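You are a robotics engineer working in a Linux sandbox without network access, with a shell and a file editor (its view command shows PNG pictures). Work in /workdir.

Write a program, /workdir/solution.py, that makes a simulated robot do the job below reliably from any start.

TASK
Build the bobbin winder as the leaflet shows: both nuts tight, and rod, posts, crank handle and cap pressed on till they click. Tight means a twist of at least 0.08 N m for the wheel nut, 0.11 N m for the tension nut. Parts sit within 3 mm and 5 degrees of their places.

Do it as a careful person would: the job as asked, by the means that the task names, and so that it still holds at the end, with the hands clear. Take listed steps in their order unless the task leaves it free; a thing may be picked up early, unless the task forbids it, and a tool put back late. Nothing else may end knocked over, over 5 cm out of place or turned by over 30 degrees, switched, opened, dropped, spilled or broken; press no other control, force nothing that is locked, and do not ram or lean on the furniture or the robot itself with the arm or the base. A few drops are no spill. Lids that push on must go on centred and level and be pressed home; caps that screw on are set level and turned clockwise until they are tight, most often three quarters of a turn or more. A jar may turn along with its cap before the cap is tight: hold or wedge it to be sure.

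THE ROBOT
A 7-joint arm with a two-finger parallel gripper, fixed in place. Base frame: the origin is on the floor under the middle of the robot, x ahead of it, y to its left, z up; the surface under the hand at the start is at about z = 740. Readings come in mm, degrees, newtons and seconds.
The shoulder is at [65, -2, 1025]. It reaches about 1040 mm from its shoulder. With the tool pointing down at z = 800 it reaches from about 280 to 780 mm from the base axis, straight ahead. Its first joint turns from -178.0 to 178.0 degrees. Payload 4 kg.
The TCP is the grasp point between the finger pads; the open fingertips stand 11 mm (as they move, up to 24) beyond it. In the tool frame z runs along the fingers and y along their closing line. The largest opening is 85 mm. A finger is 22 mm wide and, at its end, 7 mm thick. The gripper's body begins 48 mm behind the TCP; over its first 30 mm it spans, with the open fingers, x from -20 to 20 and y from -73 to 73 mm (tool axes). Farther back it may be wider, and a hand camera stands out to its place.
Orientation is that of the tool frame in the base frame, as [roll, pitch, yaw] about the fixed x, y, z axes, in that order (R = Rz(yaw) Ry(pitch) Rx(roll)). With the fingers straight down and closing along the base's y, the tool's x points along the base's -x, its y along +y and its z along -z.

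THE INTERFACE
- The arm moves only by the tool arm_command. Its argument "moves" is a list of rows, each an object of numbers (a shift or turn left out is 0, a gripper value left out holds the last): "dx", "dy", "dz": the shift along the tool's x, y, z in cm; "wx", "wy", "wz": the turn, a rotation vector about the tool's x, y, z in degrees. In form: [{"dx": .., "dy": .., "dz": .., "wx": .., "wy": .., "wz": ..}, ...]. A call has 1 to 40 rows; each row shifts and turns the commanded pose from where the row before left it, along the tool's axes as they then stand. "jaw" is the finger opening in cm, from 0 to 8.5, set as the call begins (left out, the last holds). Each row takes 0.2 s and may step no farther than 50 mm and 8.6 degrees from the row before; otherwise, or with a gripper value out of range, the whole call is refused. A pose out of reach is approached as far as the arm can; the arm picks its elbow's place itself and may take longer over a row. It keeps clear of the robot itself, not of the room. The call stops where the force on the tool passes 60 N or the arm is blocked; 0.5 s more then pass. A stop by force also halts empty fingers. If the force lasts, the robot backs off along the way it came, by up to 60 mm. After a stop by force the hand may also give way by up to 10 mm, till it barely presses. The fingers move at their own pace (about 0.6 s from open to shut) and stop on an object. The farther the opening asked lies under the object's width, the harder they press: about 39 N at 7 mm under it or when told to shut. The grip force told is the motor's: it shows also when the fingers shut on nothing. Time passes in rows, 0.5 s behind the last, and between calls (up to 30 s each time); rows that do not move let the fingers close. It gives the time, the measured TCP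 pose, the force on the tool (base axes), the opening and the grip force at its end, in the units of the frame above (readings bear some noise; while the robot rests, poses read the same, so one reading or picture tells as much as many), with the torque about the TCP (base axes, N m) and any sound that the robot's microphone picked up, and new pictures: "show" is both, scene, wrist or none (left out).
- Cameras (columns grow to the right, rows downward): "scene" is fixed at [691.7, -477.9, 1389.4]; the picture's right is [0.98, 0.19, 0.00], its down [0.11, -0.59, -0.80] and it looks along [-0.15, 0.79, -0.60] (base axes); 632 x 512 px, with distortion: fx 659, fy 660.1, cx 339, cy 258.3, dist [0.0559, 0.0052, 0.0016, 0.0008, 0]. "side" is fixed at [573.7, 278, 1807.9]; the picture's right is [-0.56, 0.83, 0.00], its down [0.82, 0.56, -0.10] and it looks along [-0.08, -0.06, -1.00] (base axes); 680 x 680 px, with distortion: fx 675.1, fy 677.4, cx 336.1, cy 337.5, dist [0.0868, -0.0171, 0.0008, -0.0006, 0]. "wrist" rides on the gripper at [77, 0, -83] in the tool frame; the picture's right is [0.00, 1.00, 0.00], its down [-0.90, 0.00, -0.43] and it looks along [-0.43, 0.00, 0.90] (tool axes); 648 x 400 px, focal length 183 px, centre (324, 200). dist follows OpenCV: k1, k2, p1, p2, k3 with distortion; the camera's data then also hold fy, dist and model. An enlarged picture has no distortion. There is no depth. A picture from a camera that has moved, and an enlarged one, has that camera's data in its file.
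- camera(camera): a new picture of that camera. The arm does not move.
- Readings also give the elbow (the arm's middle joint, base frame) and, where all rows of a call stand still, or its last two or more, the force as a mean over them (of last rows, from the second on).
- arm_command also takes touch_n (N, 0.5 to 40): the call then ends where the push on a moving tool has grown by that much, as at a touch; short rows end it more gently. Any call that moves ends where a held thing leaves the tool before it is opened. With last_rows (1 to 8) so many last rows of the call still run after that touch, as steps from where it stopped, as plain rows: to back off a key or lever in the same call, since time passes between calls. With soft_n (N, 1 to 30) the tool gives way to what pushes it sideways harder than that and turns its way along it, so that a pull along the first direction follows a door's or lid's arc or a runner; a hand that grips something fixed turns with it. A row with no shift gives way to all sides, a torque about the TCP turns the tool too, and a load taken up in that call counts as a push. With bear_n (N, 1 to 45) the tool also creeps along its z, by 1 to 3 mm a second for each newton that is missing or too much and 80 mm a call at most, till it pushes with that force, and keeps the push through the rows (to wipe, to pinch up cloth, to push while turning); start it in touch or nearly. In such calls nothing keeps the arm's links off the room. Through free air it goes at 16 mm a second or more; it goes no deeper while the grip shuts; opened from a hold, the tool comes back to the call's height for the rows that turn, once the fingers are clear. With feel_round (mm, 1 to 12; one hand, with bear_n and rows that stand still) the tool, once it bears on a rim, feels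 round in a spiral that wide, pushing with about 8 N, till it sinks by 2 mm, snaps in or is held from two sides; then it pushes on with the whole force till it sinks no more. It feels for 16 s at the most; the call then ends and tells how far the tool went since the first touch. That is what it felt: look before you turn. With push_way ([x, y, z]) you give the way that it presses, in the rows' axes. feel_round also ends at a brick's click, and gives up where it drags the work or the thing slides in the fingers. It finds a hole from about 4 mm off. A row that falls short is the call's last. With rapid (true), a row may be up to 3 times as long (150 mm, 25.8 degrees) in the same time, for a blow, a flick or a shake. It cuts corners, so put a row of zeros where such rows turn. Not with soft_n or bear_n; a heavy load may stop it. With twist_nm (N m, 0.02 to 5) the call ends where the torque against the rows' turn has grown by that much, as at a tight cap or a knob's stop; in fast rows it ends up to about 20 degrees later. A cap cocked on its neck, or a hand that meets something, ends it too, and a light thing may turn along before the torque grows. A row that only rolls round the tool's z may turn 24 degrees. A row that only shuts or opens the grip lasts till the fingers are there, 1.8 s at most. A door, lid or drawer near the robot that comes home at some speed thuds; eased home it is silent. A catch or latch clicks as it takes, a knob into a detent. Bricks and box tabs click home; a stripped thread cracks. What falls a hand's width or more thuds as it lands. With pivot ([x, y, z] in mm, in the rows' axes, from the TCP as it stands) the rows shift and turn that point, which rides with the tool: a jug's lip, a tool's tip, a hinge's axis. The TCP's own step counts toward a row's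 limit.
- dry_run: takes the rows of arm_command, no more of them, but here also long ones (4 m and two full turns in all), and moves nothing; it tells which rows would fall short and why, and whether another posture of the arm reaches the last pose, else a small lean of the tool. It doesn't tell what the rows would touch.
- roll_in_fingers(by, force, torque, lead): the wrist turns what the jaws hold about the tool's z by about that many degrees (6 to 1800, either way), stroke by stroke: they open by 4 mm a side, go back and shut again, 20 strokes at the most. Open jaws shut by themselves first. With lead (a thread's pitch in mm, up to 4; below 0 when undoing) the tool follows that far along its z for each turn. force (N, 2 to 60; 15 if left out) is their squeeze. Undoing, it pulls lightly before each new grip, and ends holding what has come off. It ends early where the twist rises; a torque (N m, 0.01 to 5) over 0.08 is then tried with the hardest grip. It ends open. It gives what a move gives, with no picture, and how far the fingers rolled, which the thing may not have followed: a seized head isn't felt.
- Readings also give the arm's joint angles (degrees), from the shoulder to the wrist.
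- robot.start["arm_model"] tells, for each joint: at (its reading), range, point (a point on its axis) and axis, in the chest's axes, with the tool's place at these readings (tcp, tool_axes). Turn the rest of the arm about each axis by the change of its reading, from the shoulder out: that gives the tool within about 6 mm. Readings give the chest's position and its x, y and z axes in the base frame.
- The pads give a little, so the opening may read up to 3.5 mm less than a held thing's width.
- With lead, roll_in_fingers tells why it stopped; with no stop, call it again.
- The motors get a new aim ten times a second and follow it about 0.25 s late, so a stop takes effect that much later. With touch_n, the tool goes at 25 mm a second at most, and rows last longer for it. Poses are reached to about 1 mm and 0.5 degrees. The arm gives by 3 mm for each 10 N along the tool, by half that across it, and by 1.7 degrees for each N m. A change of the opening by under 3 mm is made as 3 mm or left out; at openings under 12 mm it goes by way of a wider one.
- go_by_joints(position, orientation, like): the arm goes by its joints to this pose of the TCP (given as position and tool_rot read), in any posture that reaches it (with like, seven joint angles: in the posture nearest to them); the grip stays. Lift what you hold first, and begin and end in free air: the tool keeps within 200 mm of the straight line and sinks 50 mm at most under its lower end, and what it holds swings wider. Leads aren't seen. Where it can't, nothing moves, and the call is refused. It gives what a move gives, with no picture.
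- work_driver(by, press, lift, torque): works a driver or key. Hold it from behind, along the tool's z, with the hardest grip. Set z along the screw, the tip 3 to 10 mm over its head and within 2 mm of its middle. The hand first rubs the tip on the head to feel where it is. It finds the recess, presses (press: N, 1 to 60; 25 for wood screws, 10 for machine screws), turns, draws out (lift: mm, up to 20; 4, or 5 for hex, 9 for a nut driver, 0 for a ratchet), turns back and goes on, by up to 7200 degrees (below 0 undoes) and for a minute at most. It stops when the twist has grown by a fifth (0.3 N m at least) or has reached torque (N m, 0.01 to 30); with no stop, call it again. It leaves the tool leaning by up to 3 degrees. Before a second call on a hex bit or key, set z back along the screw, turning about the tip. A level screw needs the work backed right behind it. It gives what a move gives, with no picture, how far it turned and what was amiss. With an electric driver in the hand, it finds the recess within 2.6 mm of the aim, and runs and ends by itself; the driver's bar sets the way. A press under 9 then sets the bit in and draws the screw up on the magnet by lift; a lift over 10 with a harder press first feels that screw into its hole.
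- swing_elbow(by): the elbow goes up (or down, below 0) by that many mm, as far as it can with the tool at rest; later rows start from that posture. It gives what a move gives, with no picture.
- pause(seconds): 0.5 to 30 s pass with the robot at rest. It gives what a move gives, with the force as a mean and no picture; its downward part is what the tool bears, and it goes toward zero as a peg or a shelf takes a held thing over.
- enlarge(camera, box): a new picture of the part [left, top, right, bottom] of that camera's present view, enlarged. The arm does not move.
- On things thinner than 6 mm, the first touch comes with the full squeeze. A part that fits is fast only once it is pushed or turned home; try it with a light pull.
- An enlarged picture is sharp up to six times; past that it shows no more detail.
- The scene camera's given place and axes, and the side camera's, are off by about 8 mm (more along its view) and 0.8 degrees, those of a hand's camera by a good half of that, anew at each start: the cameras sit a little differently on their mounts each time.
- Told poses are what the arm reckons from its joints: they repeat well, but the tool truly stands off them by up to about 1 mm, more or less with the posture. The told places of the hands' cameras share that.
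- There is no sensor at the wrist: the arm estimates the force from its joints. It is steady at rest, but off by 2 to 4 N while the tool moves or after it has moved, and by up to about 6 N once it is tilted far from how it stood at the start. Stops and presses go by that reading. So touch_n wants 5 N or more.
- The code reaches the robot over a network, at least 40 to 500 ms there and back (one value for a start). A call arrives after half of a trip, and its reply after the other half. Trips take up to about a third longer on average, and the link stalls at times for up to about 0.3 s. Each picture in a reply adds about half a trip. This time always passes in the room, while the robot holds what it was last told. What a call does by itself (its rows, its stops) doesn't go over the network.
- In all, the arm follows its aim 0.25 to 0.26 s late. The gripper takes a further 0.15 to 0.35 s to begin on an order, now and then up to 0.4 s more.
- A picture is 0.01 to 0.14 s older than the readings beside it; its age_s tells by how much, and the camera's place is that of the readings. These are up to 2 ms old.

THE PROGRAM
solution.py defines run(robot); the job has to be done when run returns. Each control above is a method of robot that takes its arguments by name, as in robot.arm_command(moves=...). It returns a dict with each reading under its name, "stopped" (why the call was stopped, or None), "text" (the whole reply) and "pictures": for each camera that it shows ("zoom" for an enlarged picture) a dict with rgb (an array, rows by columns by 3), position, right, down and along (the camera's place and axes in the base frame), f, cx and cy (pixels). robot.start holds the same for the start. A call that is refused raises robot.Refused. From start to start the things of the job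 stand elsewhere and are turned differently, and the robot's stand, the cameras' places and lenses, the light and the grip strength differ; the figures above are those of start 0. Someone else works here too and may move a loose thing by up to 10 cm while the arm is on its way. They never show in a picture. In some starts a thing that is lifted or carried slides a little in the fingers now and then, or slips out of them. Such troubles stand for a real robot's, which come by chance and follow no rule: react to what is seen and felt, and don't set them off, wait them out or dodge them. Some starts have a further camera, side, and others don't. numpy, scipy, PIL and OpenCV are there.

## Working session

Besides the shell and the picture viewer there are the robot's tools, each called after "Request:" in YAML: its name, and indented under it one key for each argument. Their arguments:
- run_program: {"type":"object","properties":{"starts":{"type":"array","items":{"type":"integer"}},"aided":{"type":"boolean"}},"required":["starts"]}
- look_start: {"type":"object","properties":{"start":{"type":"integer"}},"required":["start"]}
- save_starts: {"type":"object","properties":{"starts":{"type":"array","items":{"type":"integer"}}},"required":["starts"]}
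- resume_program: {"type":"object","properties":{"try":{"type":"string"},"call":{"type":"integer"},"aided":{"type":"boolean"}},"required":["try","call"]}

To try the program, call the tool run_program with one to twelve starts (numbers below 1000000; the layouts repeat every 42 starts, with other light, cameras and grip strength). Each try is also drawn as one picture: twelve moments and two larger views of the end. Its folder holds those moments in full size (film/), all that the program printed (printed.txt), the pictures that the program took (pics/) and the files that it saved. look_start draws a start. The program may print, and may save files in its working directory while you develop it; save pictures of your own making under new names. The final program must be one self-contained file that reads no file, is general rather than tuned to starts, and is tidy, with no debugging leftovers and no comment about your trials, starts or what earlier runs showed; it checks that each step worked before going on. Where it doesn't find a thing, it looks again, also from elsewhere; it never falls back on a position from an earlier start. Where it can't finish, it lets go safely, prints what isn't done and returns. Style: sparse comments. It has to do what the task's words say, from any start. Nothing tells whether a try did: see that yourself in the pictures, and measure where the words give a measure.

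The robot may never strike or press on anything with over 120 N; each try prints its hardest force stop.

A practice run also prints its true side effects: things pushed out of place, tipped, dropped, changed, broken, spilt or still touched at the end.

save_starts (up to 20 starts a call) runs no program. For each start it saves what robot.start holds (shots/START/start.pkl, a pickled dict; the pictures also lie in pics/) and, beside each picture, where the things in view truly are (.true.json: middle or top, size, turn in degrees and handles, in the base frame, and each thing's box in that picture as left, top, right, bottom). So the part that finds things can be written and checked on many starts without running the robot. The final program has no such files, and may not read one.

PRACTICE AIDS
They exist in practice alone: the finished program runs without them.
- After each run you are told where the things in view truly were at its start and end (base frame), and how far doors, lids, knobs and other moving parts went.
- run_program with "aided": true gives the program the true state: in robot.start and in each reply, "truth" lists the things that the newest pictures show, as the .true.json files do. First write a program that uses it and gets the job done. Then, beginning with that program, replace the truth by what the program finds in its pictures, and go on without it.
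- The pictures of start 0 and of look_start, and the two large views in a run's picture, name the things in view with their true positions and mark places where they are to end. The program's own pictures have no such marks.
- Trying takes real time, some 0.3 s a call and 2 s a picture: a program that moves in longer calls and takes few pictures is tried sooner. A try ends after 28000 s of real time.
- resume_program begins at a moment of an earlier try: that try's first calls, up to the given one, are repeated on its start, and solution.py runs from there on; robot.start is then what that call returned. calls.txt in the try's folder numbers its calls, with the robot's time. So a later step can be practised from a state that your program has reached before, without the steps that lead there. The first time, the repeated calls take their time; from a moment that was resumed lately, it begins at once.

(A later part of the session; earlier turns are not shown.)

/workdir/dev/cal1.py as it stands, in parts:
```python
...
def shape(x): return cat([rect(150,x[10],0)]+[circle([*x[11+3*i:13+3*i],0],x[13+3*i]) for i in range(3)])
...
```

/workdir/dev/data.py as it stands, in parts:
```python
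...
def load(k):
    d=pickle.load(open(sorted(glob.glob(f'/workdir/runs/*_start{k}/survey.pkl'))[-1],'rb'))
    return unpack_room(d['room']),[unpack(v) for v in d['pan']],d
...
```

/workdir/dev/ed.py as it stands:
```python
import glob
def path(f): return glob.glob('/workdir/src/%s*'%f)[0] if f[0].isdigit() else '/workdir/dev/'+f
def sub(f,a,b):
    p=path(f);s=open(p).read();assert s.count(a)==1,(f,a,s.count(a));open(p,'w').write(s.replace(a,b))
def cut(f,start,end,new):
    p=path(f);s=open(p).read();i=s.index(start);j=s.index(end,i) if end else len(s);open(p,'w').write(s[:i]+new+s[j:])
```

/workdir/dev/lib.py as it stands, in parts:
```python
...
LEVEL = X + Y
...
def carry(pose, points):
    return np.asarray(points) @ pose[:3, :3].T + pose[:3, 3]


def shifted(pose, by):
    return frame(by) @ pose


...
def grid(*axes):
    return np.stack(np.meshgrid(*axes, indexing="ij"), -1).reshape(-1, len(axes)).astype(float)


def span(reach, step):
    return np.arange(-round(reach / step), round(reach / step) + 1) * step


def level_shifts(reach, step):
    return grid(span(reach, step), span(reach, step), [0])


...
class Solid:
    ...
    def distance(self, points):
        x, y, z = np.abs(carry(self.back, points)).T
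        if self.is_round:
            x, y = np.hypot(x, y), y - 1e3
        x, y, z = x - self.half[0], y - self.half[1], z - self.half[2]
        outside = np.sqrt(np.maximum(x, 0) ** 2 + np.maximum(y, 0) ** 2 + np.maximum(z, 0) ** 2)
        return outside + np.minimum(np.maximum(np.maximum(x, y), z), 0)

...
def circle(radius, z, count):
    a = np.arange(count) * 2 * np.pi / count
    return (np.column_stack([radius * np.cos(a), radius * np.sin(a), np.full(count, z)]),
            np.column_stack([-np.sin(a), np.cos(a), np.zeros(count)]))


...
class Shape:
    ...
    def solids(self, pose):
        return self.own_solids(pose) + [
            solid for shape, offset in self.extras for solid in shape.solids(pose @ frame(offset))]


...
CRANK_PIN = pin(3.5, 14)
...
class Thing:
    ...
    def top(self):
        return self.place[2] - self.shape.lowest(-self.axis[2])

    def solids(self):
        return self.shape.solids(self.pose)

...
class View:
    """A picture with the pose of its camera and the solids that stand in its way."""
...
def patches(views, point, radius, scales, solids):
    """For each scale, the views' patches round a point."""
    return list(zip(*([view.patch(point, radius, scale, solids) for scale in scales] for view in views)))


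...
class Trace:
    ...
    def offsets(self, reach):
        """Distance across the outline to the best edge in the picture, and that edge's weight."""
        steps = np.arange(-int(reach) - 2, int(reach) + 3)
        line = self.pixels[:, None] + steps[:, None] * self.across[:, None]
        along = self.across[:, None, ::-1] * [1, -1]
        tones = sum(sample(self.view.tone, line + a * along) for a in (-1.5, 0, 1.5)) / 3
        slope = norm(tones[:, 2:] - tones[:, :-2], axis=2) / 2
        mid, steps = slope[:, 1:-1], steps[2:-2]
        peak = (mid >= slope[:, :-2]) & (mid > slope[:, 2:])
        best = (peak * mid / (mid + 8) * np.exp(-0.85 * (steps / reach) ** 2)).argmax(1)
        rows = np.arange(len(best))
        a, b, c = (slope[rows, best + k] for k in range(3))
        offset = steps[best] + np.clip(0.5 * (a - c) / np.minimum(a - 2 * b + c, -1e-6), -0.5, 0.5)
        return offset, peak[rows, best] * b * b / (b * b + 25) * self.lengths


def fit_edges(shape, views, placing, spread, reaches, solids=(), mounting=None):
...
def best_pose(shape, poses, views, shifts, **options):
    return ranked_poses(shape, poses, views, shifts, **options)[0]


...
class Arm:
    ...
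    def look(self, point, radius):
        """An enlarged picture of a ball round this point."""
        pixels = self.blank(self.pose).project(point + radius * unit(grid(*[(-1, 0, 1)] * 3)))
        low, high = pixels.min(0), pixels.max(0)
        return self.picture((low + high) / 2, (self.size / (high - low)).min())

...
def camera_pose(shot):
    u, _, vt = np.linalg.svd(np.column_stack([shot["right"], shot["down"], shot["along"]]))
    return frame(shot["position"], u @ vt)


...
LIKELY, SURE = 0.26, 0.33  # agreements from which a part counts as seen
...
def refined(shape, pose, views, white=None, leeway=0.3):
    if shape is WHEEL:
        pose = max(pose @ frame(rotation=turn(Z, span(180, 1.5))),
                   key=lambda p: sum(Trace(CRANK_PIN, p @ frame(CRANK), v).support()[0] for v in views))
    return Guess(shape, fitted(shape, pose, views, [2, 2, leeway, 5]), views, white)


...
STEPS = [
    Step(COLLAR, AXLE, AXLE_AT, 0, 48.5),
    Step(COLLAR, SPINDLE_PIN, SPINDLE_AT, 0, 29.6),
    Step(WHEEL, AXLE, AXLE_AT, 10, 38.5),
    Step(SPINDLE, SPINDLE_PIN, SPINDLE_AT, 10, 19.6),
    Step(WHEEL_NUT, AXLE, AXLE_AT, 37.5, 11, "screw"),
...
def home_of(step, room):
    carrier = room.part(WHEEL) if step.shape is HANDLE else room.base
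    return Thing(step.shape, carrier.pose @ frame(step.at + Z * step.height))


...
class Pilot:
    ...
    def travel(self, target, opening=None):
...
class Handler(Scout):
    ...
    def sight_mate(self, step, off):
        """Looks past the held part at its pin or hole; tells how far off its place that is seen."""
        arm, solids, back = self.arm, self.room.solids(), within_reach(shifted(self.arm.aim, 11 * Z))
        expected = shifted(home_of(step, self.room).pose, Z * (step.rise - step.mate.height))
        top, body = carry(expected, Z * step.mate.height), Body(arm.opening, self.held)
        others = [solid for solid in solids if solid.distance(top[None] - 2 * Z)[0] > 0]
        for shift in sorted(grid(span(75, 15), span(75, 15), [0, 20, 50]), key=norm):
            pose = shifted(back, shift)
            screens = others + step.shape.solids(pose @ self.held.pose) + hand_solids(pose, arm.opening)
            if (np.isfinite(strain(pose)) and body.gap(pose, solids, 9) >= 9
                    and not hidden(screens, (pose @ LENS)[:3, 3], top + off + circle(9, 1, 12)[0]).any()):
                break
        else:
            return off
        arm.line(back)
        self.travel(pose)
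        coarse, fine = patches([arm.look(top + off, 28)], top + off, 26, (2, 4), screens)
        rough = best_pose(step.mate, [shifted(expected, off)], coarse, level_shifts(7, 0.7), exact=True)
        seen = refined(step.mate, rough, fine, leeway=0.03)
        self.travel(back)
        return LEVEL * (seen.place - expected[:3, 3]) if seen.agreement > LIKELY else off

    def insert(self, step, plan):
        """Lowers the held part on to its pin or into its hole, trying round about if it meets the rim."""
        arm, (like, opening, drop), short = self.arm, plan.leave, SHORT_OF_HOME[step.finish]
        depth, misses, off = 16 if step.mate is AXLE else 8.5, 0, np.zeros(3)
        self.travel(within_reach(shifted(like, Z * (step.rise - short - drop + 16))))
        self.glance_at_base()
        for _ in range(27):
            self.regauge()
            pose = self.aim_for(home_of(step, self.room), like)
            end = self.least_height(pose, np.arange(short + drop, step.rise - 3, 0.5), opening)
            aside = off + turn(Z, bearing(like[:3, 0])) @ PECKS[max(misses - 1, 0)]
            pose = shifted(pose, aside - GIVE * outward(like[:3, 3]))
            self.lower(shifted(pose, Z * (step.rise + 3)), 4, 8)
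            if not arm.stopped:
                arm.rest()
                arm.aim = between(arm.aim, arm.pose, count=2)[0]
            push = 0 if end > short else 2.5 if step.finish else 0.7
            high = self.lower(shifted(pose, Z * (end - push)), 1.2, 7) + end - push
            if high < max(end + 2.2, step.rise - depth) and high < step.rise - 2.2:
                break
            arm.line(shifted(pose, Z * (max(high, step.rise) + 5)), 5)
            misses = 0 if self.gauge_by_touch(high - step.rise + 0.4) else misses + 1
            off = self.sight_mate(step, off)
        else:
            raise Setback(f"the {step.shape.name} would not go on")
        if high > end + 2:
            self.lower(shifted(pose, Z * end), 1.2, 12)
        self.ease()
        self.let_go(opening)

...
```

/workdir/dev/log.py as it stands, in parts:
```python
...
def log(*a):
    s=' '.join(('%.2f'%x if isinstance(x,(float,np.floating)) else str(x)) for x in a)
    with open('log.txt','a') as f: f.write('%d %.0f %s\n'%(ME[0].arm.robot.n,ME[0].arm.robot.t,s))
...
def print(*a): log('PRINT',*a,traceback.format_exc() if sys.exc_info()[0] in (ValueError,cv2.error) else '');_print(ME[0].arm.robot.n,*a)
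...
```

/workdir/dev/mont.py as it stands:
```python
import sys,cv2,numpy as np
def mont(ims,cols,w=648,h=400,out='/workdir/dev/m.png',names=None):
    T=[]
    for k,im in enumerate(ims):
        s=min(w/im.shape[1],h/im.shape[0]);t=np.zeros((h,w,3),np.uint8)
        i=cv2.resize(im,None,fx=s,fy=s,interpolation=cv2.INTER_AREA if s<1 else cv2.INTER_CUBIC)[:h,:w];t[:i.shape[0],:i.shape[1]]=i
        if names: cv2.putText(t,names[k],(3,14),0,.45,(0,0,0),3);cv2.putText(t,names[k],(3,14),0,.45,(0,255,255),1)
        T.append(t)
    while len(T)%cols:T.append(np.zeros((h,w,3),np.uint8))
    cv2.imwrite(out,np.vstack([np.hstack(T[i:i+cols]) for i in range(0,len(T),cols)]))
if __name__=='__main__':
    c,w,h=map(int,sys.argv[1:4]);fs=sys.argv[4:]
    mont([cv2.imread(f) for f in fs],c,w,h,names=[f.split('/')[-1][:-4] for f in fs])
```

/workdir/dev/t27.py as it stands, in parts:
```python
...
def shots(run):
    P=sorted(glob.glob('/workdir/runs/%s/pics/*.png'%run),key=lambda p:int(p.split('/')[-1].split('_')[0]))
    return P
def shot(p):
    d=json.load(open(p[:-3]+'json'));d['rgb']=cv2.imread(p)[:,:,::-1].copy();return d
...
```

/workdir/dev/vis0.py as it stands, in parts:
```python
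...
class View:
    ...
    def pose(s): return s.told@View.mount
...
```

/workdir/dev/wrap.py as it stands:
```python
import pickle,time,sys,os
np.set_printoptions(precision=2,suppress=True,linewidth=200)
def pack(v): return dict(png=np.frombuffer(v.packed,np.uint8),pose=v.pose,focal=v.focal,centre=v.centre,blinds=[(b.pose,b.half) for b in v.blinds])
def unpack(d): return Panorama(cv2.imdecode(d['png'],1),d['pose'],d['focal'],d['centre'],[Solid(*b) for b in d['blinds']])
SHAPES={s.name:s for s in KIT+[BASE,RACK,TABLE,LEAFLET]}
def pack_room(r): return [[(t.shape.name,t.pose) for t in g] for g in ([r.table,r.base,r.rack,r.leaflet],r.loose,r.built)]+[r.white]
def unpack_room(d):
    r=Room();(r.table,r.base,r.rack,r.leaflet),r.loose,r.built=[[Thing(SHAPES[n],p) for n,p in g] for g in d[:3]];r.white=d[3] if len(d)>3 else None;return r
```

Request:
run_program:
  starts: [72,73,62,67,54,60]
  aided: true

```text
start 72: the program ran to its end; ended at 3006 s after 1779 calls; force stops 0; side effects: none; picture: runs/053_start72/film.png
truly, at the start (base frame, mm): winder base middle [533.0, 165.0, 775.0], turned -50.0 degrees; brass collar middle [170.0, 282.0, 745.0], turned 175.0 degrees; brass collar middle [421.0, 351.0, 761.0], turned 67.0 degrees; drive wheel middle [779.0, -41.0, 753.0], turned -138.0 degrees; tyred spindle middle [428.0, 569.0, 764.0], turned 42.0 degrees; tension disc middle [250.0, 300.0, 766.0], turned -45.0 degrees; tension disc middle [291.0, 259.0, 766.0], turned -45.0 degrees; tension spring middle [221.0, 228.0, 748.0], turned -63.0 degrees; spool seat middle [652.0, -7.0, 744.0], turned -39.0 degrees; large spool middle [582.0, -82.0, 769.0], turned -164.0 degrees; metal bobbin middle [332.0, 515.0, 753.0], turned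 -77.0 degrees; metal bobbin middle [547.0, 328.0, 745.0], turned -107.0 degrees; metal bobbin middle [327.0, 228.0, 745.0], turned 49.0 degrees; wheel nut middle [204.0, 391.0, 753.0], turned -146.0 degrees; crank handle middle [705.0, -108.0, 748.0], turned 53.0 degrees; tension nut middle [226.0, 444.0, 746.0], turned 99.0 degrees
truly, at the end (base frame, mm): winder base middle [533.0, 164.0, 775.0], turned -50.0 degrees; brass collar middle [559.0, 147.0, 767.0], turned 58.0 degrees; brass collar middle [599.0, 99.0, 767.0], turned 36.0 degrees; drive wheel middle [599.0, 100.0, 785.0], turned -52.0 degrees; tyred spindle middle [559.0, 147.0, 796.0], turned -9.0 degrees; tension disc middle [461.0, 185.0, 777.0], turned -148.0 degrees; tension disc middle [461.0, 184.0, 772.0], turned -27.0 degrees; tension spring middle [461.0, 184.0, 788.0], turned -22.0 degrees; spool seat middle [491.0, 270.0, 773.0], turned 128.0 degrees; large spool middle [490.0, 270.0, 806.0], turned 141.0 degrees; metal bobbin middle [559.0, 147.0, 813.0], turned 70.0 degrees; metal bobbin middle [536.0, 233.0, 767.0], turned -149.0 degrees; metal bobbin middle [566.0, 203.0, 767.0], turned -20.0 degrees; wheel nut middle [599.0, 100.0, 806.0], turned 33.0 degrees; crank handle middle [623.0, 69.0, 800.0], turned 143.0 degrees; tension nut middle [461.0, 185.0, 802.0], turned -94.0 degrees
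267 Setback: stopped in row 13: the held thing left the tool; the commanded pose is now the measured one.
1777 The bobbin winder is built; 5 clicks were heard.

start 73: the program ran to its end; ended at 2169 s after 1409 calls; force stops 0; side effects: none; picture: runs/053_start73/film.png
truly, at the start (base frame, mm): winder base middle [650.0, 305.0, 775.0], turned 0.0 degrees; brass collar middle [256.0, 368.0, 745.0], turned 46.0 degrees; brass collar middle [475.0, 201.0, 745.0], turned 29.0 degrees; drive wheel middle [890.0, 200.0, 753.0], turned -95.0 degrees; tyred spindle middle [426.0, 148.0, 764.0], turned -105.0 degrees; tension disc middle [375.0, 193.0, 766.0], turned 1.0 degrees; tension disc middle [433.0, 194.0, 766.0], turned 1.0 degrees; tension spring middle [278.0, 172.0, 748.0], turned -45.0 degrees; spool seat middle [720.0, 169.0, 744.0], turned 62.0 degrees; large spool middle [918.0, 378.0, 769.0], turned 141.0 degrees; metal bobbin middle [636.0, 136.0, 745.0], turned 86.0 degrees; metal bobbin middle [497.0, 464.0, 745.0], turned -167.0 degrees; metal bobbin middle [573.0, 134.0, 745.0], turned 83.0 degrees; wheel nut middle [549.0, 201.0, 746.0], turned -180.0 degrees; crank handle middle [729.0, 414.0, 748.0], turned 31.0 degrees; tension nut middle [322.0, 488.0, 746.0], turned 117.0 degrees
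truly, at the end (base frame, mm): winder base middle [650.0, 305.0, 775.0], turned 0.0 degrees; brass collar middle [680.0, 312.0, 767.0], turned -94.0 degrees; brass collar middle [742.0, 313.0, 767.0], turned -176.0 degrees; drive wheel middle [742.0, 313.0, 785.0], turned 1.0 degrees; tyred spindle middle [680.0, 313.0, 796.0], turned 179.0 degrees; tension disc middle [587.0, 263.0, 777.0], turned -6.0 degrees; tension disc middle [588.0, 263.0, 772.0], turned -7.0 degrees; tension spring middle [587.0, 262.0, 788.0], turned -31.0 degrees; spool seat middle [542.0, 340.0, 773.0], turned -48.0 degrees; large spool middle [542.0, 340.0, 806.0], turned 34.0 degrees; metal bobbin middle [642.0, 355.0, 767.0], turned 37.0 degrees; metal bobbin middle [600.0, 351.0, 767.0], turned -168.0 degrees; metal bobbin middle [680.0, 312.0, 813.0], turned 97.0 degrees; wheel nut middle [742.0, 313.0, 806.0], turned 90.0 degrees; crank handle middle [781.0, 313.0, 800.0], turned -175.0 degrees; tension nut middle [588.0, 263.0, 802.0], turned 3.0 degrees
239 Setback: the drive wheel is not where it was.
1407 The bobbin winder is built; 5 clicks were heard.

start 62: the program ran to its end; ended at 2768 s after 1807 calls; force stops 0; side effects: none; picture: runs/053_start62/film.png
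truly, at the start (base frame, mm): winder base middle [459.0, -207.0, 775.0], turned -90.0 degrees; brass collar middle [301.0, -175.0, 745.0], turned 130.0 degrees; brass collar middle [568.0, -250.0, 745.0], turned -114.0 degrees; drive wheel middle [325.0, -507.0, 753.0], turned -81.0 degrees; tyred spindle middle [615.0, -50.0, 764.0], turned 97.0 degrees; tension disc middle [339.0, 85.0, 766.0], turned -90.0 degrees; tension disc middle [339.0, 27.0, 766.0], turned -90.0 degrees; tension spring middle [452.0, 102.0, 764.0], turned 32.0 degrees; spool seat middle [587.0, -563.0, 744.0], turned 92.0 degrees; large spool middle [448.0, -492.0, 769.0], turned 170.0 degrees; metal bobbin middle [347.0, -228.0, 745.0], turned 103.0 degrees; metal bobbin middle [400.0, 204.0, 745.0], turned 17.0 degrees; metal bobbin middle [312.0, -33.0, 745.0], turned -151.0 degrees; wheel nut middle [626.0, 93.0, 746.0], turned 89.0 degrees; crank handle middle [520.0, -397.0, 748.0], turned -139.0 degrees; tension nut middle [286.0, 135.0, 746.0], turned -116.0 degrees
truly, at the end (base frame, mm): winder base middle [459.0, -208.0, 775.0], turned -90.0 degrees; brass collar middle [467.0, -238.0, 767.0], turned 83.0 degrees; brass collar middle [467.0, -299.0, 767.0], turned 158.0 degrees; drive wheel middle [467.0, -299.0, 785.0], turned -90.0 degrees; tyred spindle middle [467.0, -238.0, 796.0], turned -13.0 degrees; tension disc middle [418.0, -145.0, 777.0], turned 172.0 degrees; tension disc middle [417.0, -145.0, 772.0], turned -173.0 degrees; tension spring middle [417.0, -146.0, 788.0], turned -52.0 degrees; spool seat middle [495.0, -100.0, 773.0], turned -109.0 degrees; large spool middle [495.0, -99.0, 806.0], turned 80.0 degrees; metal bobbin middle [505.0, -157.0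, 767.0], turned -29.0 degrees; metal bobbin middle [467.0, -238.0, 813.0], turned -99.0 degrees; metal bobbin middle [509.0, -200.0, 767.0], turned -45.0 degrees; wheel nut middle [467.0, -300.0, 806.0], turned -2.0 degrees; crank handle middle [467.0, -338.0, 800.0], turned -152.0 degrees; tension nut middle [417.0, -146.0, 802.0], turned 138.0 degrees
281 Setback: stopped in row 4: the held thing left the tool; the commanded pose is now the measured one.
1044 Setback: stopped in row 17: the held thing left the tool; the commanded pose is now the measured one.
1161 Setback: the spool rod is not where it was.
1385 Setback: stopped in row 12: the held thing left the tool; the commanded pose is now the measured one.
1805 The bobbin winder is built; 5 clicks were heard.

start 67: the program ran to its end; ended at 2500 s after 1449 calls; force stops 1, the hardest at 60 N; side effects: none; picture: runs/053_start67/film.png
truly, at the start (base frame, mm): winder base middle [471.0, 136.0, 775.0], turned 141.0 degrees; brass collar middle [541.0, 357.0, 745.0], turned -96.0 degrees; brass collar middle [636.0, 206.0, 745.0], turned 46.0 degrees; drive wheel middle [655.0, -38.0, 753.0], turned -92.0 degrees; tyred spindle middle [367.0, 582.0, 764.0], turned 79.0 degrees; tension disc middle [250.0, 300.0, 766.0], turned -45.0 degrees; tension disc middle [291.0, 259.0, 766.0], turned -45.0 degrees; tension spring middle [214.0, 275.0, 748.0], turned -175.0 degrees; spool seat middle [847.0, 8.0, 744.0], turned -36.0 degrees; large spool middle [683.0, -177.0, 769.0], turned 119.0 degrees; metal bobbin middle [335.0, 474.0, 761.0], turned 0.0 degrees; metal bobbin middle [487.0, 450.0, 745.0], turned 7.0 degrees; metal bobbin middle [301.0, 333.0, 761.0], turned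 40.0 degrees; wheel nut middle [199.0, 322.0, 762.0], turned -145.0 degrees; crank handle middle [797.0, -71.0, 748.0], turned 141.0 degrees; tension nut middle [493.0, 289.0, 746.0], turned 97.0 degrees
truly, at the end (base frame, mm): winder base middle [471.0, 136.0, 775.0], turned 141.0 degrees; brass collar middle [395.0, 187.0, 767.0], turned -84.0 degrees; brass collar middle [443.0, 149.0, 767.0], turned 42.0 degrees; drive wheel middle [395.0, 187.0, 785.0], turned 139.0 degrees; tyred spindle middle [443.0, 149.0, 796.0], turned -16.0 degrees; tension disc middle [545.0, 129.0, 777.0], turned 155.0 degrees; tension disc middle [546.0, 130.0, 772.0], turned 149.0 degrees; tension spring middle [546.0, 129.0, 788.0], turned 41.0 degrees; spool seat middle [532.0, 40.0, 773.0], turned 83.0 degrees; large spool middle [533.0, 41.0, 806.0], turned 5.0 degrees; metal bobbin middle [442.0, 149.0, 813.0], turned -98.0 degrees; metal bobbin middle [446.0, 92.0, 767.0], turned -70.0 degrees; metal bobbin middle [481.0, 69.0, 767.0], turned -17.0 degrees; wheel nut middle [395.0, 188.0, 806.0], turned -18.0 degrees; crank handle middle [365.0, 213.0, 800.0], turned -158.0 degrees; tension nut middle [546.0, 129.0, 802.0], turned -31.0 degrees
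444 Setback: the crank handle is not at its place.
1447 The bobbin winder is built; 5 clicks were heard.

start 54: the program ran to its end; ended at 2338 s after 1246 calls; force stops 0; side effects: none; picture: runs/053_start54/film.png
truly, at the start (base frame, mm): winder base middle [413.0, -207.0, 775.0], turned -89.0 degrees; brass collar middle [304.0, -260.0, 745.0], turned 66.0 degrees; brass collar middle [548.0, -34.0, 745.0], turned 63.0 degrees; drive wheel middle [363.0, -445.0, 753.0], turned -30.0 degrees; tyred spindle middle [299.0, -54.0, 764.0], turned -1.0 degrees; tension disc middle [289.0, 85.0, 766.0], turned -90.0 degrees; tension disc middle [289.0, 27.0, 766.0], turned -90.0 degrees; tension spring middle [355.0, 74.0, 764.0], turned -16.0 degrees; spool seat middle [541.0, -218.0, 744.0], turned 150.0 degrees; large spool middle [359.0, -563.0, 769.0], turned 8.0 degrees; metal bobbin middle [558.0, 191.0, 745.0], turned -75.0 degrees; metal bobbin middle [278.0, -97.0, 745.0], turned -28.0 degrees; metal bobbin middle [573.0, 143.0, 745.0], turned 49.0 degrees; wheel nut middle [294.0, 201.0, 746.0], turned -147.0 degrees; crank handle middle [535.0, -562.0, 748.0], turned -34.0 degrees; tension nut middle [431.0, 43.0, 762.0], turned 142.0 degrees
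truly, at the end (base frame, mm): winder base middle [412.0, -207.0, 775.0], turned -89.0 degrees; brass collar middle [422.0, -299.0, 767.0], turned 86.0 degrees; brass collar middle [421.0, -237.0, 767.0], turned 138.0 degrees; drive wheel middle [422.0, -299.0, 785.0], turned -92.0 degrees; tyred spindle middle [421.0, -238.0, 796.0], turned -75.0 degrees; tension disc middle [370.0, -145.0, 777.0], turned 172.0 degrees; tension disc middle [369.0, -146.0, 772.0], turned -173.0 degrees; tension spring middle [370.0, -145.0, 788.0], turned -97.0 degrees; spool seat middle [447.0, -99.0, 773.0], turned 22.0 degrees; large spool middle [448.0, -99.0, 806.0], turned -79.0 degrees; metal bobbin middle [421.0, -238.0, 813.0], turned -52.0 degrees; metal bobbin middle [458.0, -156.0, 767.0], turned -116.0 degrees; metal bobbin middle [462.0, -198.0, 767.0], turned 116.0 degrees; wheel nut middle [422.0, -299.0, 806.0], turned 82.0 degrees; crank handle middle [421.0, -338.0, 800.0], turned 142.0 degrees; tension nut middle [370.0, -146.0, 802.0], turned 31.0 degrees
362 Setback: the crank handle is not at its place.
1244 The bobbin winder is built; 5 clicks were heard.

start 60: the program ran to its end; ended at 2420 s after 1431 calls; force stops 0; side effects: none; picture: runs/053_start60/film.png
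truly, at the start (base frame, mm): winder base middle [368.0, -33.0, 775.0], turned 2.0 degrees; brass collar middle [423.0, 79.0, 745.0], turned -102.0 degrees; brass collar middle [438.0, 128.0, 761.0], turned 177.0 degrees; drive wheel middle [310.0, -247.0, 753.0], turned 84.0 degrees; tyred spindle middle [514.0, -139.0, 764.0], turned -125.0 degrees; tension disc middle [289.0, 185.0, 766.0], turned -90.0 degrees; tension disc middle [289.0, 127.0, 766.0], turned -90.0 degrees; tension spring middle [473.0, 296.0, 748.0], turned 53.0 degrees; spool seat middle [294.0, -348.0, 744.0], turned 91.0 degrees; large spool middle [430.0, -418.0, 769.0], turned -164.0 degrees; metal bobbin middle [235.0, 86.0, 745.0], turned 33.0 degrees; metal bobbin middle [221.0, 175.0, 745.0], turned -20.0 degrees; metal bobbin middle [564.0, -28.0, 745.0], turned -33.0 degrees; wheel nut middle [487.0, 77.0, 746.0], turned 0.0 degrees; crank handle middle [520.0, -333.0, 748.0], turned -32.0 degrees; tension nut middle [305.0, 290.0, 746.0], turned -37.0 degrees
truly, at the end (base frame, mm): winder base middle [368.0, -33.0, 775.0], turned 2.0 degrees; brass collar middle [459.0, -22.0, 767.0], turned -137.0 degrees; brass collar middle [397.0, -24.0, 767.0], turned 176.0 degrees; drive wheel middle [459.0, -22.0, 785.0], turned 0.0 degrees; tyred spindle middle [398.0, -24.0, 796.0], turned -124.0 degrees; tension disc middle [307.0, -77.0, 777.0], turned -148.0 degrees; tension disc middle [307.0, -77.0, 772.0], turned -133.0 degrees; tension spring middle [306.0, -77.0, 788.0], turned -77.0 degrees; spool seat middle [259.0, 0.0, 773.0], turned 63.0 degrees; large spool middle [258.0, -1.0, 806.0], turned -171.0 degrees; metal bobbin middle [317.0, 12.0, 767.0], turned 21.0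 degrees; metal bobbin middle [358.0, 16.0, 767.0], turned -78.0 degrees; metal bobbin middle [398.0, -24.0, 813.0], turned -1.0 degrees; wheel nut middle [460.0, -22.0, 806.0], turned -53.0 degrees; crank handle middle [498.0, -22.0, 800.0], turned 173.0 degrees; tension nut middle [307.0, -77.0, 802.0], turned -128.0 degrees
275 Setback: the wheel nut is not where it was.
596 Setback: the crank handle is not at its place.
1429 The bobbin winder is built; 5 clicks were heard.
```

```bash
cd /workdir; python3 dev/odd.py 053 | grep -v " base \| check " | grep "==\|tries.* .* .* \|bytouch\|stop\|SLID\|PRINT\|glance" | cut -c1-150; grep -h "sight" runs/053_start{62,67,73}/log.txt | awk '{print $NF}' | sort -n | tr '\n' ' '; echo; grep "sight\|STEP\|(1.2, 7)" runs/053_start72/log.txt | sed 's/  */ /g;s/cpu.*//;s/ F .*//' | grep -B2 -A1 sight
```

```text
== 053_start54
362 <5 crank handle> PRINT Setback: the crank handle is not at its place.
== 053_start60
5 <> stop arm_command ['out of reach, approached as far as the arm can: row 6 (row 6: joint 6, 7 at its end (1 is at the shoulder); sho
8 <> stop arm_command ['out of reach, approached as far as the arm can: row 1 (row 1: joint 6, 7 at its end (1 is at the shoulder); sho
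275 <4 wheel nut> PRINT Setback: the wheel nut is not where it was.
596 <5 crank handle> PRINT Setback: the crank handle is not at its place.
== 053_start62
281 <3 tyred spindle> stop arm_command stopped in row 4: the held thing left the tool [] [ 1.9 -2.9 1.1]
281 <3 tyred spindle> PRINT Setback: stopped in row 4: the held thing left the tool; the commanded pose is now the measured one.
421 <3 tyred spindle> held [ 0.18 0.18 -0. ] 0.1deg s18 a0.26 | [1.23 0.23 0. ] -0.0deg s38 a0.39 SLID
432 <3 tyred spindle> bytouch 1.55 True
574 5 crank handle tries 13.5 13.2 13.7 13.2 13.4 13.5 13.5 13.5 0.9
922 10 white post tries 12.7 12.9 1.9
1044 <12 spool rod> stop arm_command stopped in row 17: the held thing left the tool [] [-0.6 -3.8 0.1]
1044 <12 spool rod> PRINT Setback: stopped in row 17: the held thing left the tool; the commanded pose is now the measured one.
1161 <12 spool rod> PRINT Setback: the spool rod is not where it was.
1385 <13 spool seat> stop arm_command stopped in row 12: the held thing left the tool [] [-0.4 -2.7 -0.8]
1385 <13 spool seat> PRINT Setback: stopped in row 12: the held thing left the tool; the commanded pose is now the measured one.
== 053_start67
170 <0 brass collar> stop arm_command stopped in row 1: the force on the tool passed its limit at 60 N (the readings are from after the stop) [] [ 0.6
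444 <5 crank handle> PRINT Setback: the crank handle is not at its place.
== 053_start72
267 <1 brass collar> stop arm_command stopped in row 13: the held thing left the tool [] [ 0.1 -0.6 0.1]
267 <1 brass collar> PRINT Setback: stopped in row 13: the held thing left the tool; the commanded pose is now the measured one.
1061 10 white post tries 12.5 12.5 1.6
1472 <15 cap> held [-0. -0.24 -0.14] 0.0deg s25 a0.32 | [-0. -0.24 -0.14] 0.0deg s25 a0.32 | [-2.1 -0.28 2.32] -0.0deg s38 a0.47 SLID
1477 <15 cap> bytouch -1.90 True
1667 18 metal bobbin tries 12.4 12.6 12.6 12.4 12.6 12.4 12.7 12.5 0.7
== 053_start73
239 <2 drive wheel> PRINT Setback: the drive wheel is not where it was.
1012 11 red post tries 13.4 12.0 2.5
0.08 0.21 0.22 0.23 0.23 0.24 0.26 0.27 0.28 0.28 0.29 0.29 0.30 0.30 0.31 0.31 0.32 0.33 0.33 0.33 0.34 0.34 0.34 0.34 0.36 0.36 0.36 0.36 0.37 0.38 0.38 0.39 0.39 0.39 0.39 0.40 0.40 0.41 0.41 0.42 0.44 0.44 0.44 0.44 0.44 0.44 0.45 0.45 0.45 0.45 0.46 0.47 0.47 0.47 0.48 0.48 0.50 0.50 0.50 0.51 0.52 0.52 0.54 0.54 0.55 0.55 
209 303 STEP 0 brass collar 
230 342 lower (1.2, 7) [-0.15 0.41 37.96]
236 348 sight [0. 0. 0.] a 0.24
242 363 lower (1.2, 7) [0.46 0.32 1.08]
--
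562 817 STEP 4 wheel nut 
589 870 lower (1.2, 7) [-0.01 0.98 6.84]
595 876 sight [1.23 0.31 0. ] a 0.41
601 884 lower (1.2, 7) [ 0.09 -0.06 1.66]
625 1131 STEP 5 crank handle 
763 1346 lower (1.2, 7) [ 0.95 -0.62 14.71]
769 1353 sight [1.93 0.71 0. ] a 0.37
775 1363 lower (1.2, 7) [ 0.45 -0.27 1.83]
798 1397 STEP 6 tension disc 
821 1431 lower (1.2, 7) [ 0.6 -0.01 39.29]
827 1438 sight [-0.84 -1.2 -0. ] a 0.49
832 1450 lower (1.2, 7) [ 0.15 -1.36 0.1 ]
871 1492 STEP 7 tension disc 
892 1527 lower (1.2, 7) [ 0.78 -0.13 30.68]
898 1533 sight [-0.11 -1.23 -0. ] a 0.35
903 1544 lower (1.2, 7) [0.4 0.1 0.81]
912 1556 STEP 8 tension spring 
935 1592 lower (1.2, 7) [ 0.37 0.63 29.36]
941 1598 sight [-0.98 -3.31 -0. ] a 0.35
946 1609 lower (1.2, 7) [0.28 0.33 0.78]
957 1624 STEP 9 tension nut 
980 1662 lower (1.2, 7) [0.95 0.23 9.16]
986 1668 sight [-0.07 -1.68 0. ] a 0.28
992 1677 lower (1.2, 7) [ 0.51 -0.07 2.73]
1016 1920 STEP 10 white post 
1061 1998 lower (1.2, 7) [-0.48 0.82 12.47]
1067 2004 sight [0. 0. 0.] a 0.26
1073 2013 lower (1.2, 7) [-0.39 0.25 12.46]
1079 2019 sight [-1.88 -0.78 0. ] a 0.26
1084 2027 lower (1.2, 7) [ 0.26 -0.16 1.65]
1167 2126 STEP 11 red post 
1191 2168 lower (1.2, 7) [-0.47 -0.24 12.75]
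1197 2175 sight [ 0.49 -1.04 0. ] a 0.54
1202 2183 lower (1.2, 7) [0.3 0.41 1.9 ]
--
1306 2336 STEP 13 spool seat 
1330 2379 lower (1.2, 7) [ 0.54 -0.4 78.75]
1336 2385 sight [-2.08 -0.65 -0. ] a 0.53
1342 2405 lower (1.2, 7) [ 0.5 -0.17 1.15]
1381 2449 STEP 14 large spool 
1403 2489 lower (1.2, 7) [ 0.43 0.89 69.97]
1409 2496 sight [-1.38 -0.98 -0. ] a 0.39
1415 2514 lower (1.2, 7) [0.6 0.46 0.96]
1454 2557 STEP 15 cap 
1476 2592 lower (1.2, 7) [0.1 0.23 9.7 ]
1482 2598 sight [-2.15 -0.48 -0. ] a 0.30
1488 2608 lower (1.2, 7) [ 0.08 -0.03 2.63]
--
1643 2816 STEP 18 metal bobbin 
1667 2861 lower (1.2, 7) [-0.56 -0.07 12.44]
1673 2867 sight [-0.37 -0.25 -0. ] a 0.38
1679 2876 lower (1.2, 7) [ 0.41 -0.03 12.57]
1685 2881 sight [-0.26 0.23 -0. ] a 0.38
1691 2890 lower (1.2, 7) [ 0.87 0.35 12.6 ]
1697 2896 sight [-0.38 0.2 -0. ] a 0.39
1703 2906 lower (1.2, 7) [ 0.76 -0.18 12.37]
1709 2911 sight [-0.1 0.39 -0. ] a 0.37
1715 2921 lower (1.2, 7) [ 1.51 0.48 12.62]
1721 2927 sight [-0.06 -0.36 -0. ] a 0.36
1727 2936 lower (1.2, 7) [ 0.81 0.38 12.45]
1733 2942 sight [-0.01 0.39 -0. ] a 0.40
1739 2951 lower (1.2, 7) [ 0.9 0.24 12.65]
1745 2957 sight [ 0.04 0.44 -0. ] a 0.37
1751 2966 lower (1.2, 7) [ 0.68 0.49 12.54]
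1757 2972 sight [0.05 0.02 0. ] a 0.35
1762 2980 lower (1.2, 7) [0.33 0.24 0.65]
```

```bash
cd /workdir; awk '$1>=150 && $1<=190' runs/053_start67/log.txt | sed 's/  */ /g' | cut -c1-220; echo; awk '$1>=555 && $1<=680' runs/053_start62/log.txt | grep "held\|sight\|plan" | sed 's/  */ /g' | cut -c1-160; awk '$1>=1643 && $1<=1690' runs/053_start72/log.txt | grep "held\|plan" | sed 's/  */ /g' | cut -c1-200; head -3 runs/053_start60/log.txt | cut -c1-400; python3 dev/mont.py 5 300 300 $(ls runs/053_start62/d0{5[6-9],6[0-1]}*jpg | head -10) $(ls runs/053_start72/d16[5-9]*jpg | head -5)
```

```text
152 153 glance 0.56
153 153 held [-0. 0.02 -0.08] -0.1deg s53 a0.57
154 155 lower (4, 8) [ 0.83 -0.65 -0.04] F [-0.9 2. 1.5]
156 160 stop arm_command stopped in row 16: touch [] [ 0.8 -0.5 0.6]
157 161 stop arm_command stopped in row 4: touch [] [ 0.6 -0.5 0.5]
157 161 lower (1.2, 7) [ 0.63 -0.65 38.26] F [-0.2 -2.1 0.8]
158 163 bytouch -10.54 False
163 167 sight [-0.42 -0.04 0. ] a 0.39
165 168 held [-0. 0. -0.01] -0.1deg s54 a0.58
166 170 lower (4, 8) [-0.02 0. 0.16] F [0.5 0.7 0.1]
169 181 lower (1.2, 7) [0.48 0.1 0.56] F [0.4 0. 4.2]
170 182 stop arm_command stopped in row 1: the force on the tool passed its limit at 60 N (the readings are from after the stop) [] [ 0.6 -0.2 -0.3]
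178 191 check brass collar -0.33 [-0.87 -0.36 -0.33] a 0.53
178 191 STEP 1 brass collar cpu 38.93
178 191 mem 270 177 2425
186 201 inspect brass collar [637. 207. 744.] moved [-0.85 -0.99 -0.69] tilt 0 a 0.64
186 201 plan 0.86 tilts 0 0 w 21.00 32.00 32.00 drop 0 0 held [-2. -0. 25.15] q [20. 58. 0. 67. -0. 56. -5.] [ 21. 36. 0. 112. -0. 32. -0.]
188 204 lower (3, 9) [-0.2 0.13 -0.57] F [ 0.6 -0.5 2.2]

558 928 plan 3.60 tilts 37 53 w 16 27.00 27.00 drop 0 0 held [ 8.84 0. 31.41] q [-73. 58. -0. 79. -39. 63. 135.] [-68. 58. -0. 85. -54. 71. -38.]
565 941 held [-0.13 0.09 -0. ] -0.0deg s16 a0.34
570 950 held [-0. 0.05 0.03] 0.0deg s17 a0.35
580 963 sight [-2.99 -1.15 -0. ] a 0.30
582 965 held [-0. -0.19 -0.17] -0.0deg s13 a0.30
592 978 sight [-3.24 -1.24 -0. ] a 0.33
594 980 held [-0. -0.02 0.01] 0.0deg s15 a0.32
604 993 sight [-2.37 -0.74 0. ] a 0.33
606 994 held [-0. 0.1 -0.04] -0.0deg s15 a0.32
616 1007 sight [-2.72 -1.23 -0. ] a 0.34
618 1008 held [-0. -0.01 0.04] 0.0deg s16 a0.34
628 1022 sight [-1.98 -0.95 -0. ] a 0.36
630 1023 held [-0. 0.07 0.01] 0.0deg s13 a0.30
640 1036 sight [-2.24 -1.04 -0. ] a 0.34
642 1038 held [-0. -0.01 0.01] 0.0deg s18 a0.37
652 1051 sight [-1.6 -0.95 -0. ] a 0.34
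654 1052 held [-0. -0.17 -0. ] -0.0deg s14 a0.31
664 1065 sight [-1.5 -1.23 -0. ] a 0.34
666 1066 held [-0. -0.12 0.07] 0.0deg s13 a0.30
1651 2830 plan 1.91 tilts 1 53 w 25.40 36.40 36.40 drop 0 0 held [12.03 -0. 21.28] q [ 63. 54. 0. 75. 1. 52. -106.] [39. 65. 0. 61. 39. 92. 40.]
1656 2839 held [-0.06 0.02 0.02] -0.2deg s67 a0.51
1663 2853 held [-0. -0.57 -0.1 ] -0.3deg s56 a0.45
1675 2868 held [0. 0.1 0.08] -0.2deg s59 a0.46
1687 2883 held [ 0. 0.01 -0.07] -0.0deg s55 a0.44
5 5    stop arm_command  ['out of reach, approached as far as the arm can: row 6 (row 6: joint 6, 7 at its end (1 is at the shoulder); short by 10.0 mm and 4.0 degrees)'] [0.2 0.4 0.9]
8 7    stop arm_command  ['out of reach, approached as far as the arm can: row 1 (row 1: joint 6, 7 at its end (1 is at the shoulder); short by 1.0 mm and 7.0 degrees)'] [0.  0.1 0.8]
137 92 survey missing [] [('crank handle', 90), ('white post', 90)] cpu 33.91
```

View /workdir/dev/m.png

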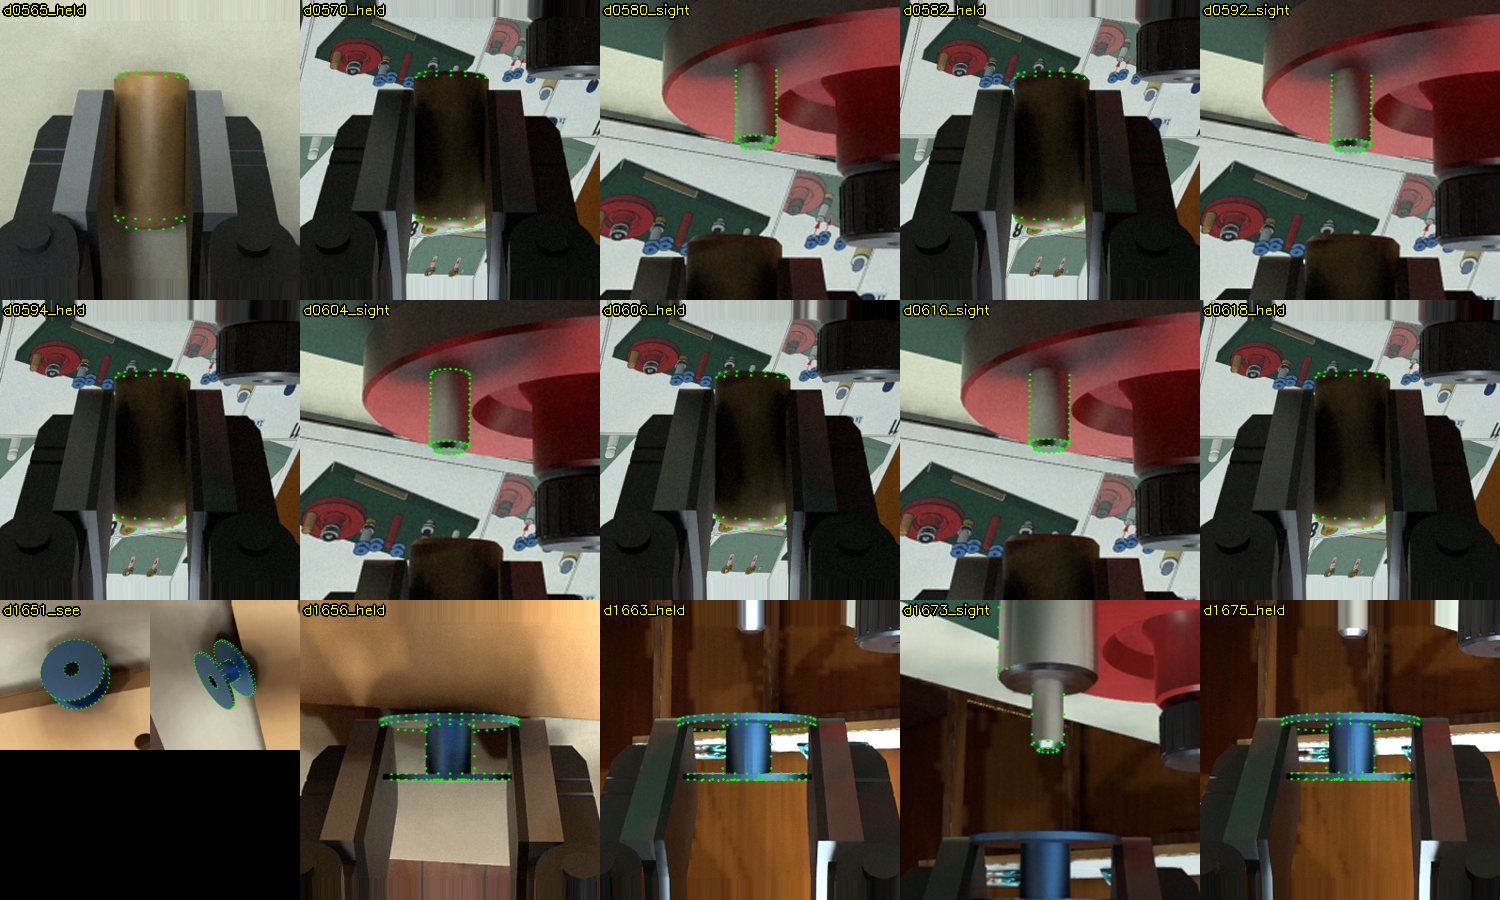

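```bash
cd /workdir/dev && python3 - <<'E'
from ed import *
sub('80','''        rough = best_pose(step.mate, [shifted(expected, off)], coarse, level_shifts(7, 0.7), exact=True)
        seen = refined(step.mate, rough, fine, leeway=0.03)
        self.travel(back)
        return LEVEL * (seen.place - expected[:3, 3]) if seen.agreement > LIKELY else off
''','''        across = fine[0].pose[:3, :2]
        rough = best_pose(step.mate, [expected], coarse, grid(span(7, 0.7), span(7, 0.7)) @ across.T)
        seen = refined(step.mate, rough, fine, leeway=2)
        self.travel(back)
        return LEVEL * (across @ across.T @ (seen.place - expected[:3, 3])) * (seen.agreement > 0.2)
''')
sub('80','''        expected = shifted(home_of(step, self.room).pose, Z * (step.rise - step.mate.height))
''','''        expected = shifted(home_of(step, self.room).pose, off + Z * (step.rise - step.mate.height))
''')
sub('80','top + off + circle(9, 1, 12)[0]','top + circle(9, 1, 12)[0]')
sub('80','arm.look(top + off, 28)], top + off, 26','arm.look(top, 28)], top, 26')
sub('80','''        else:
            return off
''','''        else:
            return np.zeros(3)
''')
sub('80','tells how far off its place that is seen.','tells how much farther off that is seen.')
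sub('80','off = self.sight_mate(step, off)','off += self.sight_mate(step, off)')
E
cd ..; python3 dev/mont.py 6 280 280 $(for s in 62 67 72 73; do grep " sight " runs/053_start$s/log.txt | awk -v s=$s '$NF<0.285{printf "runs/053_start%s/d%04d_sight.jpg\n",s,$1}'; done);  grep -h " sight " runs/053_start{62,67,72,73}/log.txt | awk '$NF<0.285{printf "%s:%s ",$1,$NF}'
```

```text
762:0.23 848:0.21 1685:0.23 843:0.27 886:0.26 931:0.22 1385:0.28 236:0.24 986:0.28 1067:0.26 1079:0.26 484:0.28 899:0.24 1342:0.08 
```

View /workdir/dev/m.png

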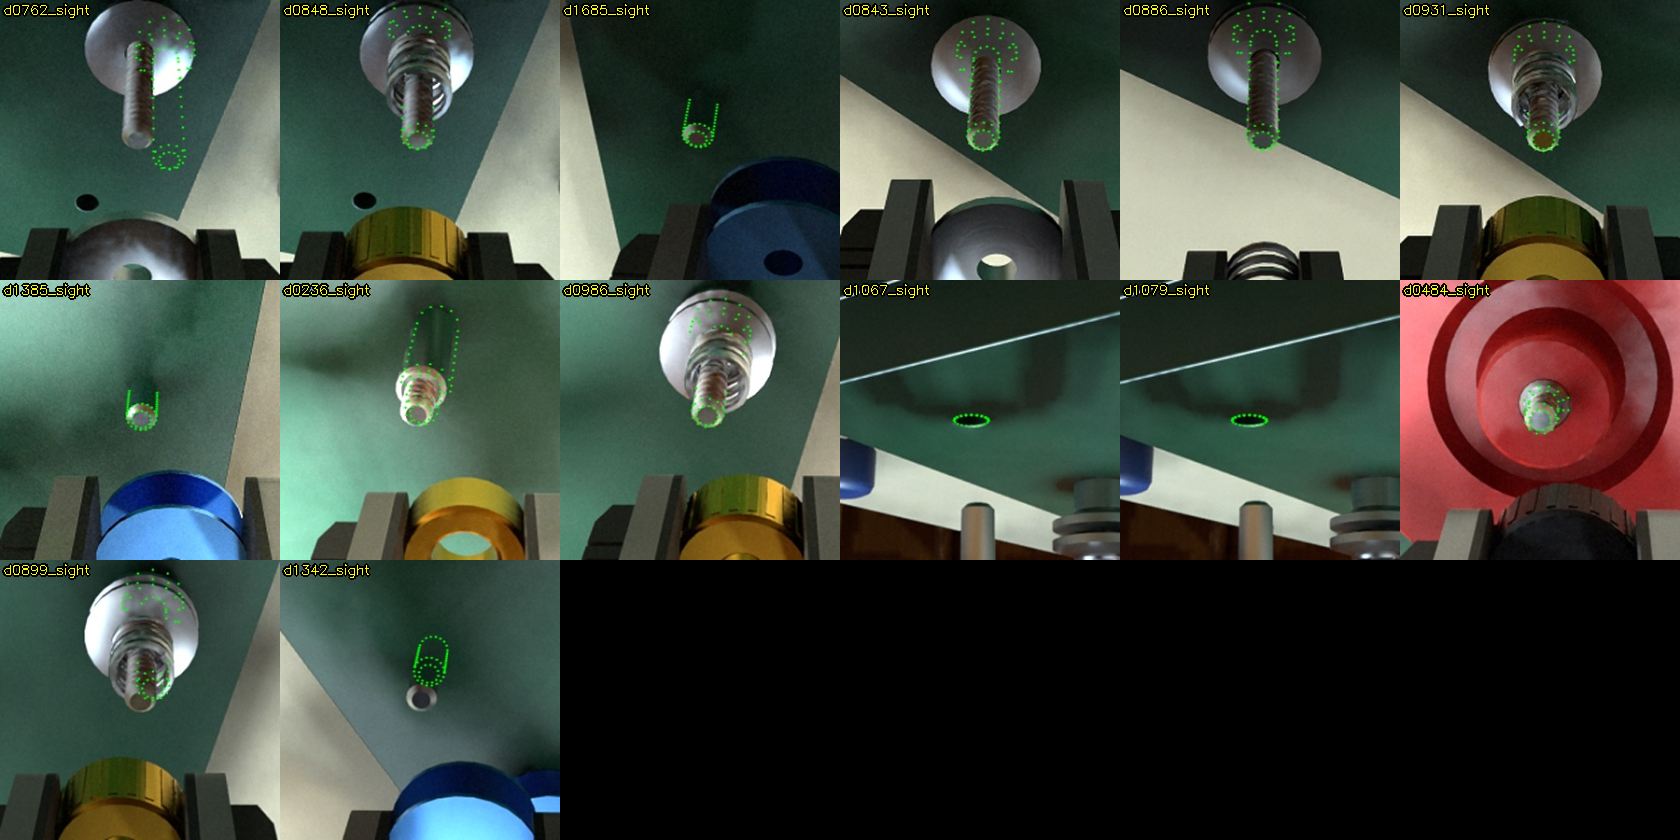

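```bash
cd /workdir/dev && python3 - <<'E'
from ed import *
sub('80','(seen.agreement > 0.2)','(seen.agreement > LIKELY)')
sub('80','''        across = fine[0].pose[:3, :2]
        rough = best_pose(step.mate, [expected], coarse, grid(span(7, 0.7), span(7, 0.7)) @ across.T)
''','''        across, steps = fine[0].pose[:3, :2], span(7 if step.mate is CRANK_PIN else 3, 0.5)
        rough = best_pose(step.mate, [expected], coarse, grid(steps, steps) @ across.T)
''')
E
cat > t33.py <<'E'
# refits all logged sightings of run 053 with variants
from t27 import *
import pickle,re
exec(open('wrap.py').read())
R=[]
for st in (62,67,72,73):
    run='053_start%d'%st;PP=[p for p in shots(run) if '/000_' not in p]
    calls=[l.split()[3] for l in open('../runs/%s/calls.txt'%run)];idx={i+1:k for k,i in enumerate(i for i,c in enumerate(calls) if c in('camera','enlarge'))}
    for l in open('../runs/%s/log.txt'%run):
        w=l.split()
        if len(w)>3 and w[2]=='STEP': k=int(w[3]);first=True
        if len(w)>3 and w[2]=='sight' and first:
            first=False;d=pickle.load(open('../runs/%s/state%02d.pkl'%(run,k+(k==5)),'rb'));room=unpack_room(d['room']);step=STEPS[k]
            p=shot(PP[idx[int(w[0])]]);v=View(p['rgb'],camera_pose(p)@d['mount'],p['f'],(p['cx']-.5,p['cy']-.5))
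            e=shifted(home_of(step,room).pose,Z*(step.rise-step.mate.height));top=carry(e,Z*step.mate.height)
            others=[s for s in room.solids(*room.loose) if s.distance(top[None]-2*Z)[0]>0];row=[]
            for sc in ((2,4),(3,4),(4,4),(5,5)):
                c,f=patches([v],top,26,sc,others);A=f[0].pose[:3,:2];S=span(3,.5)
                g=refined(step.mate,best_pose(step.mate,[e],c,grid(S,S)@A.T),f,leeway=2);row.append([*A.T@(g.place-e[:3,3]),g.agreement])
            row=np.array(row);R.append(row)
            if np.ptp(row[:,:2],axis=0).max()>.5 or row[0,2]<.27: print(st,w[0],step.shape.name,*row)
print(len(R),np.mean(R,0)[:,2])
E
OMP_NUM_THREADS=1 python3 t33.py
```

```text
Traceback (most recent call last):
  File "/workdir/dev/t33.py", line 14, in <module>
    p=shot(PP[idx[int(w[0])]]);v=View(p['rgb'],camera_pose(p)@d['mount'],p['f'],(p['cx']-.5,p['cy']-.5))
              ~~~^^^^^^^^^^^
KeyError: 162
```

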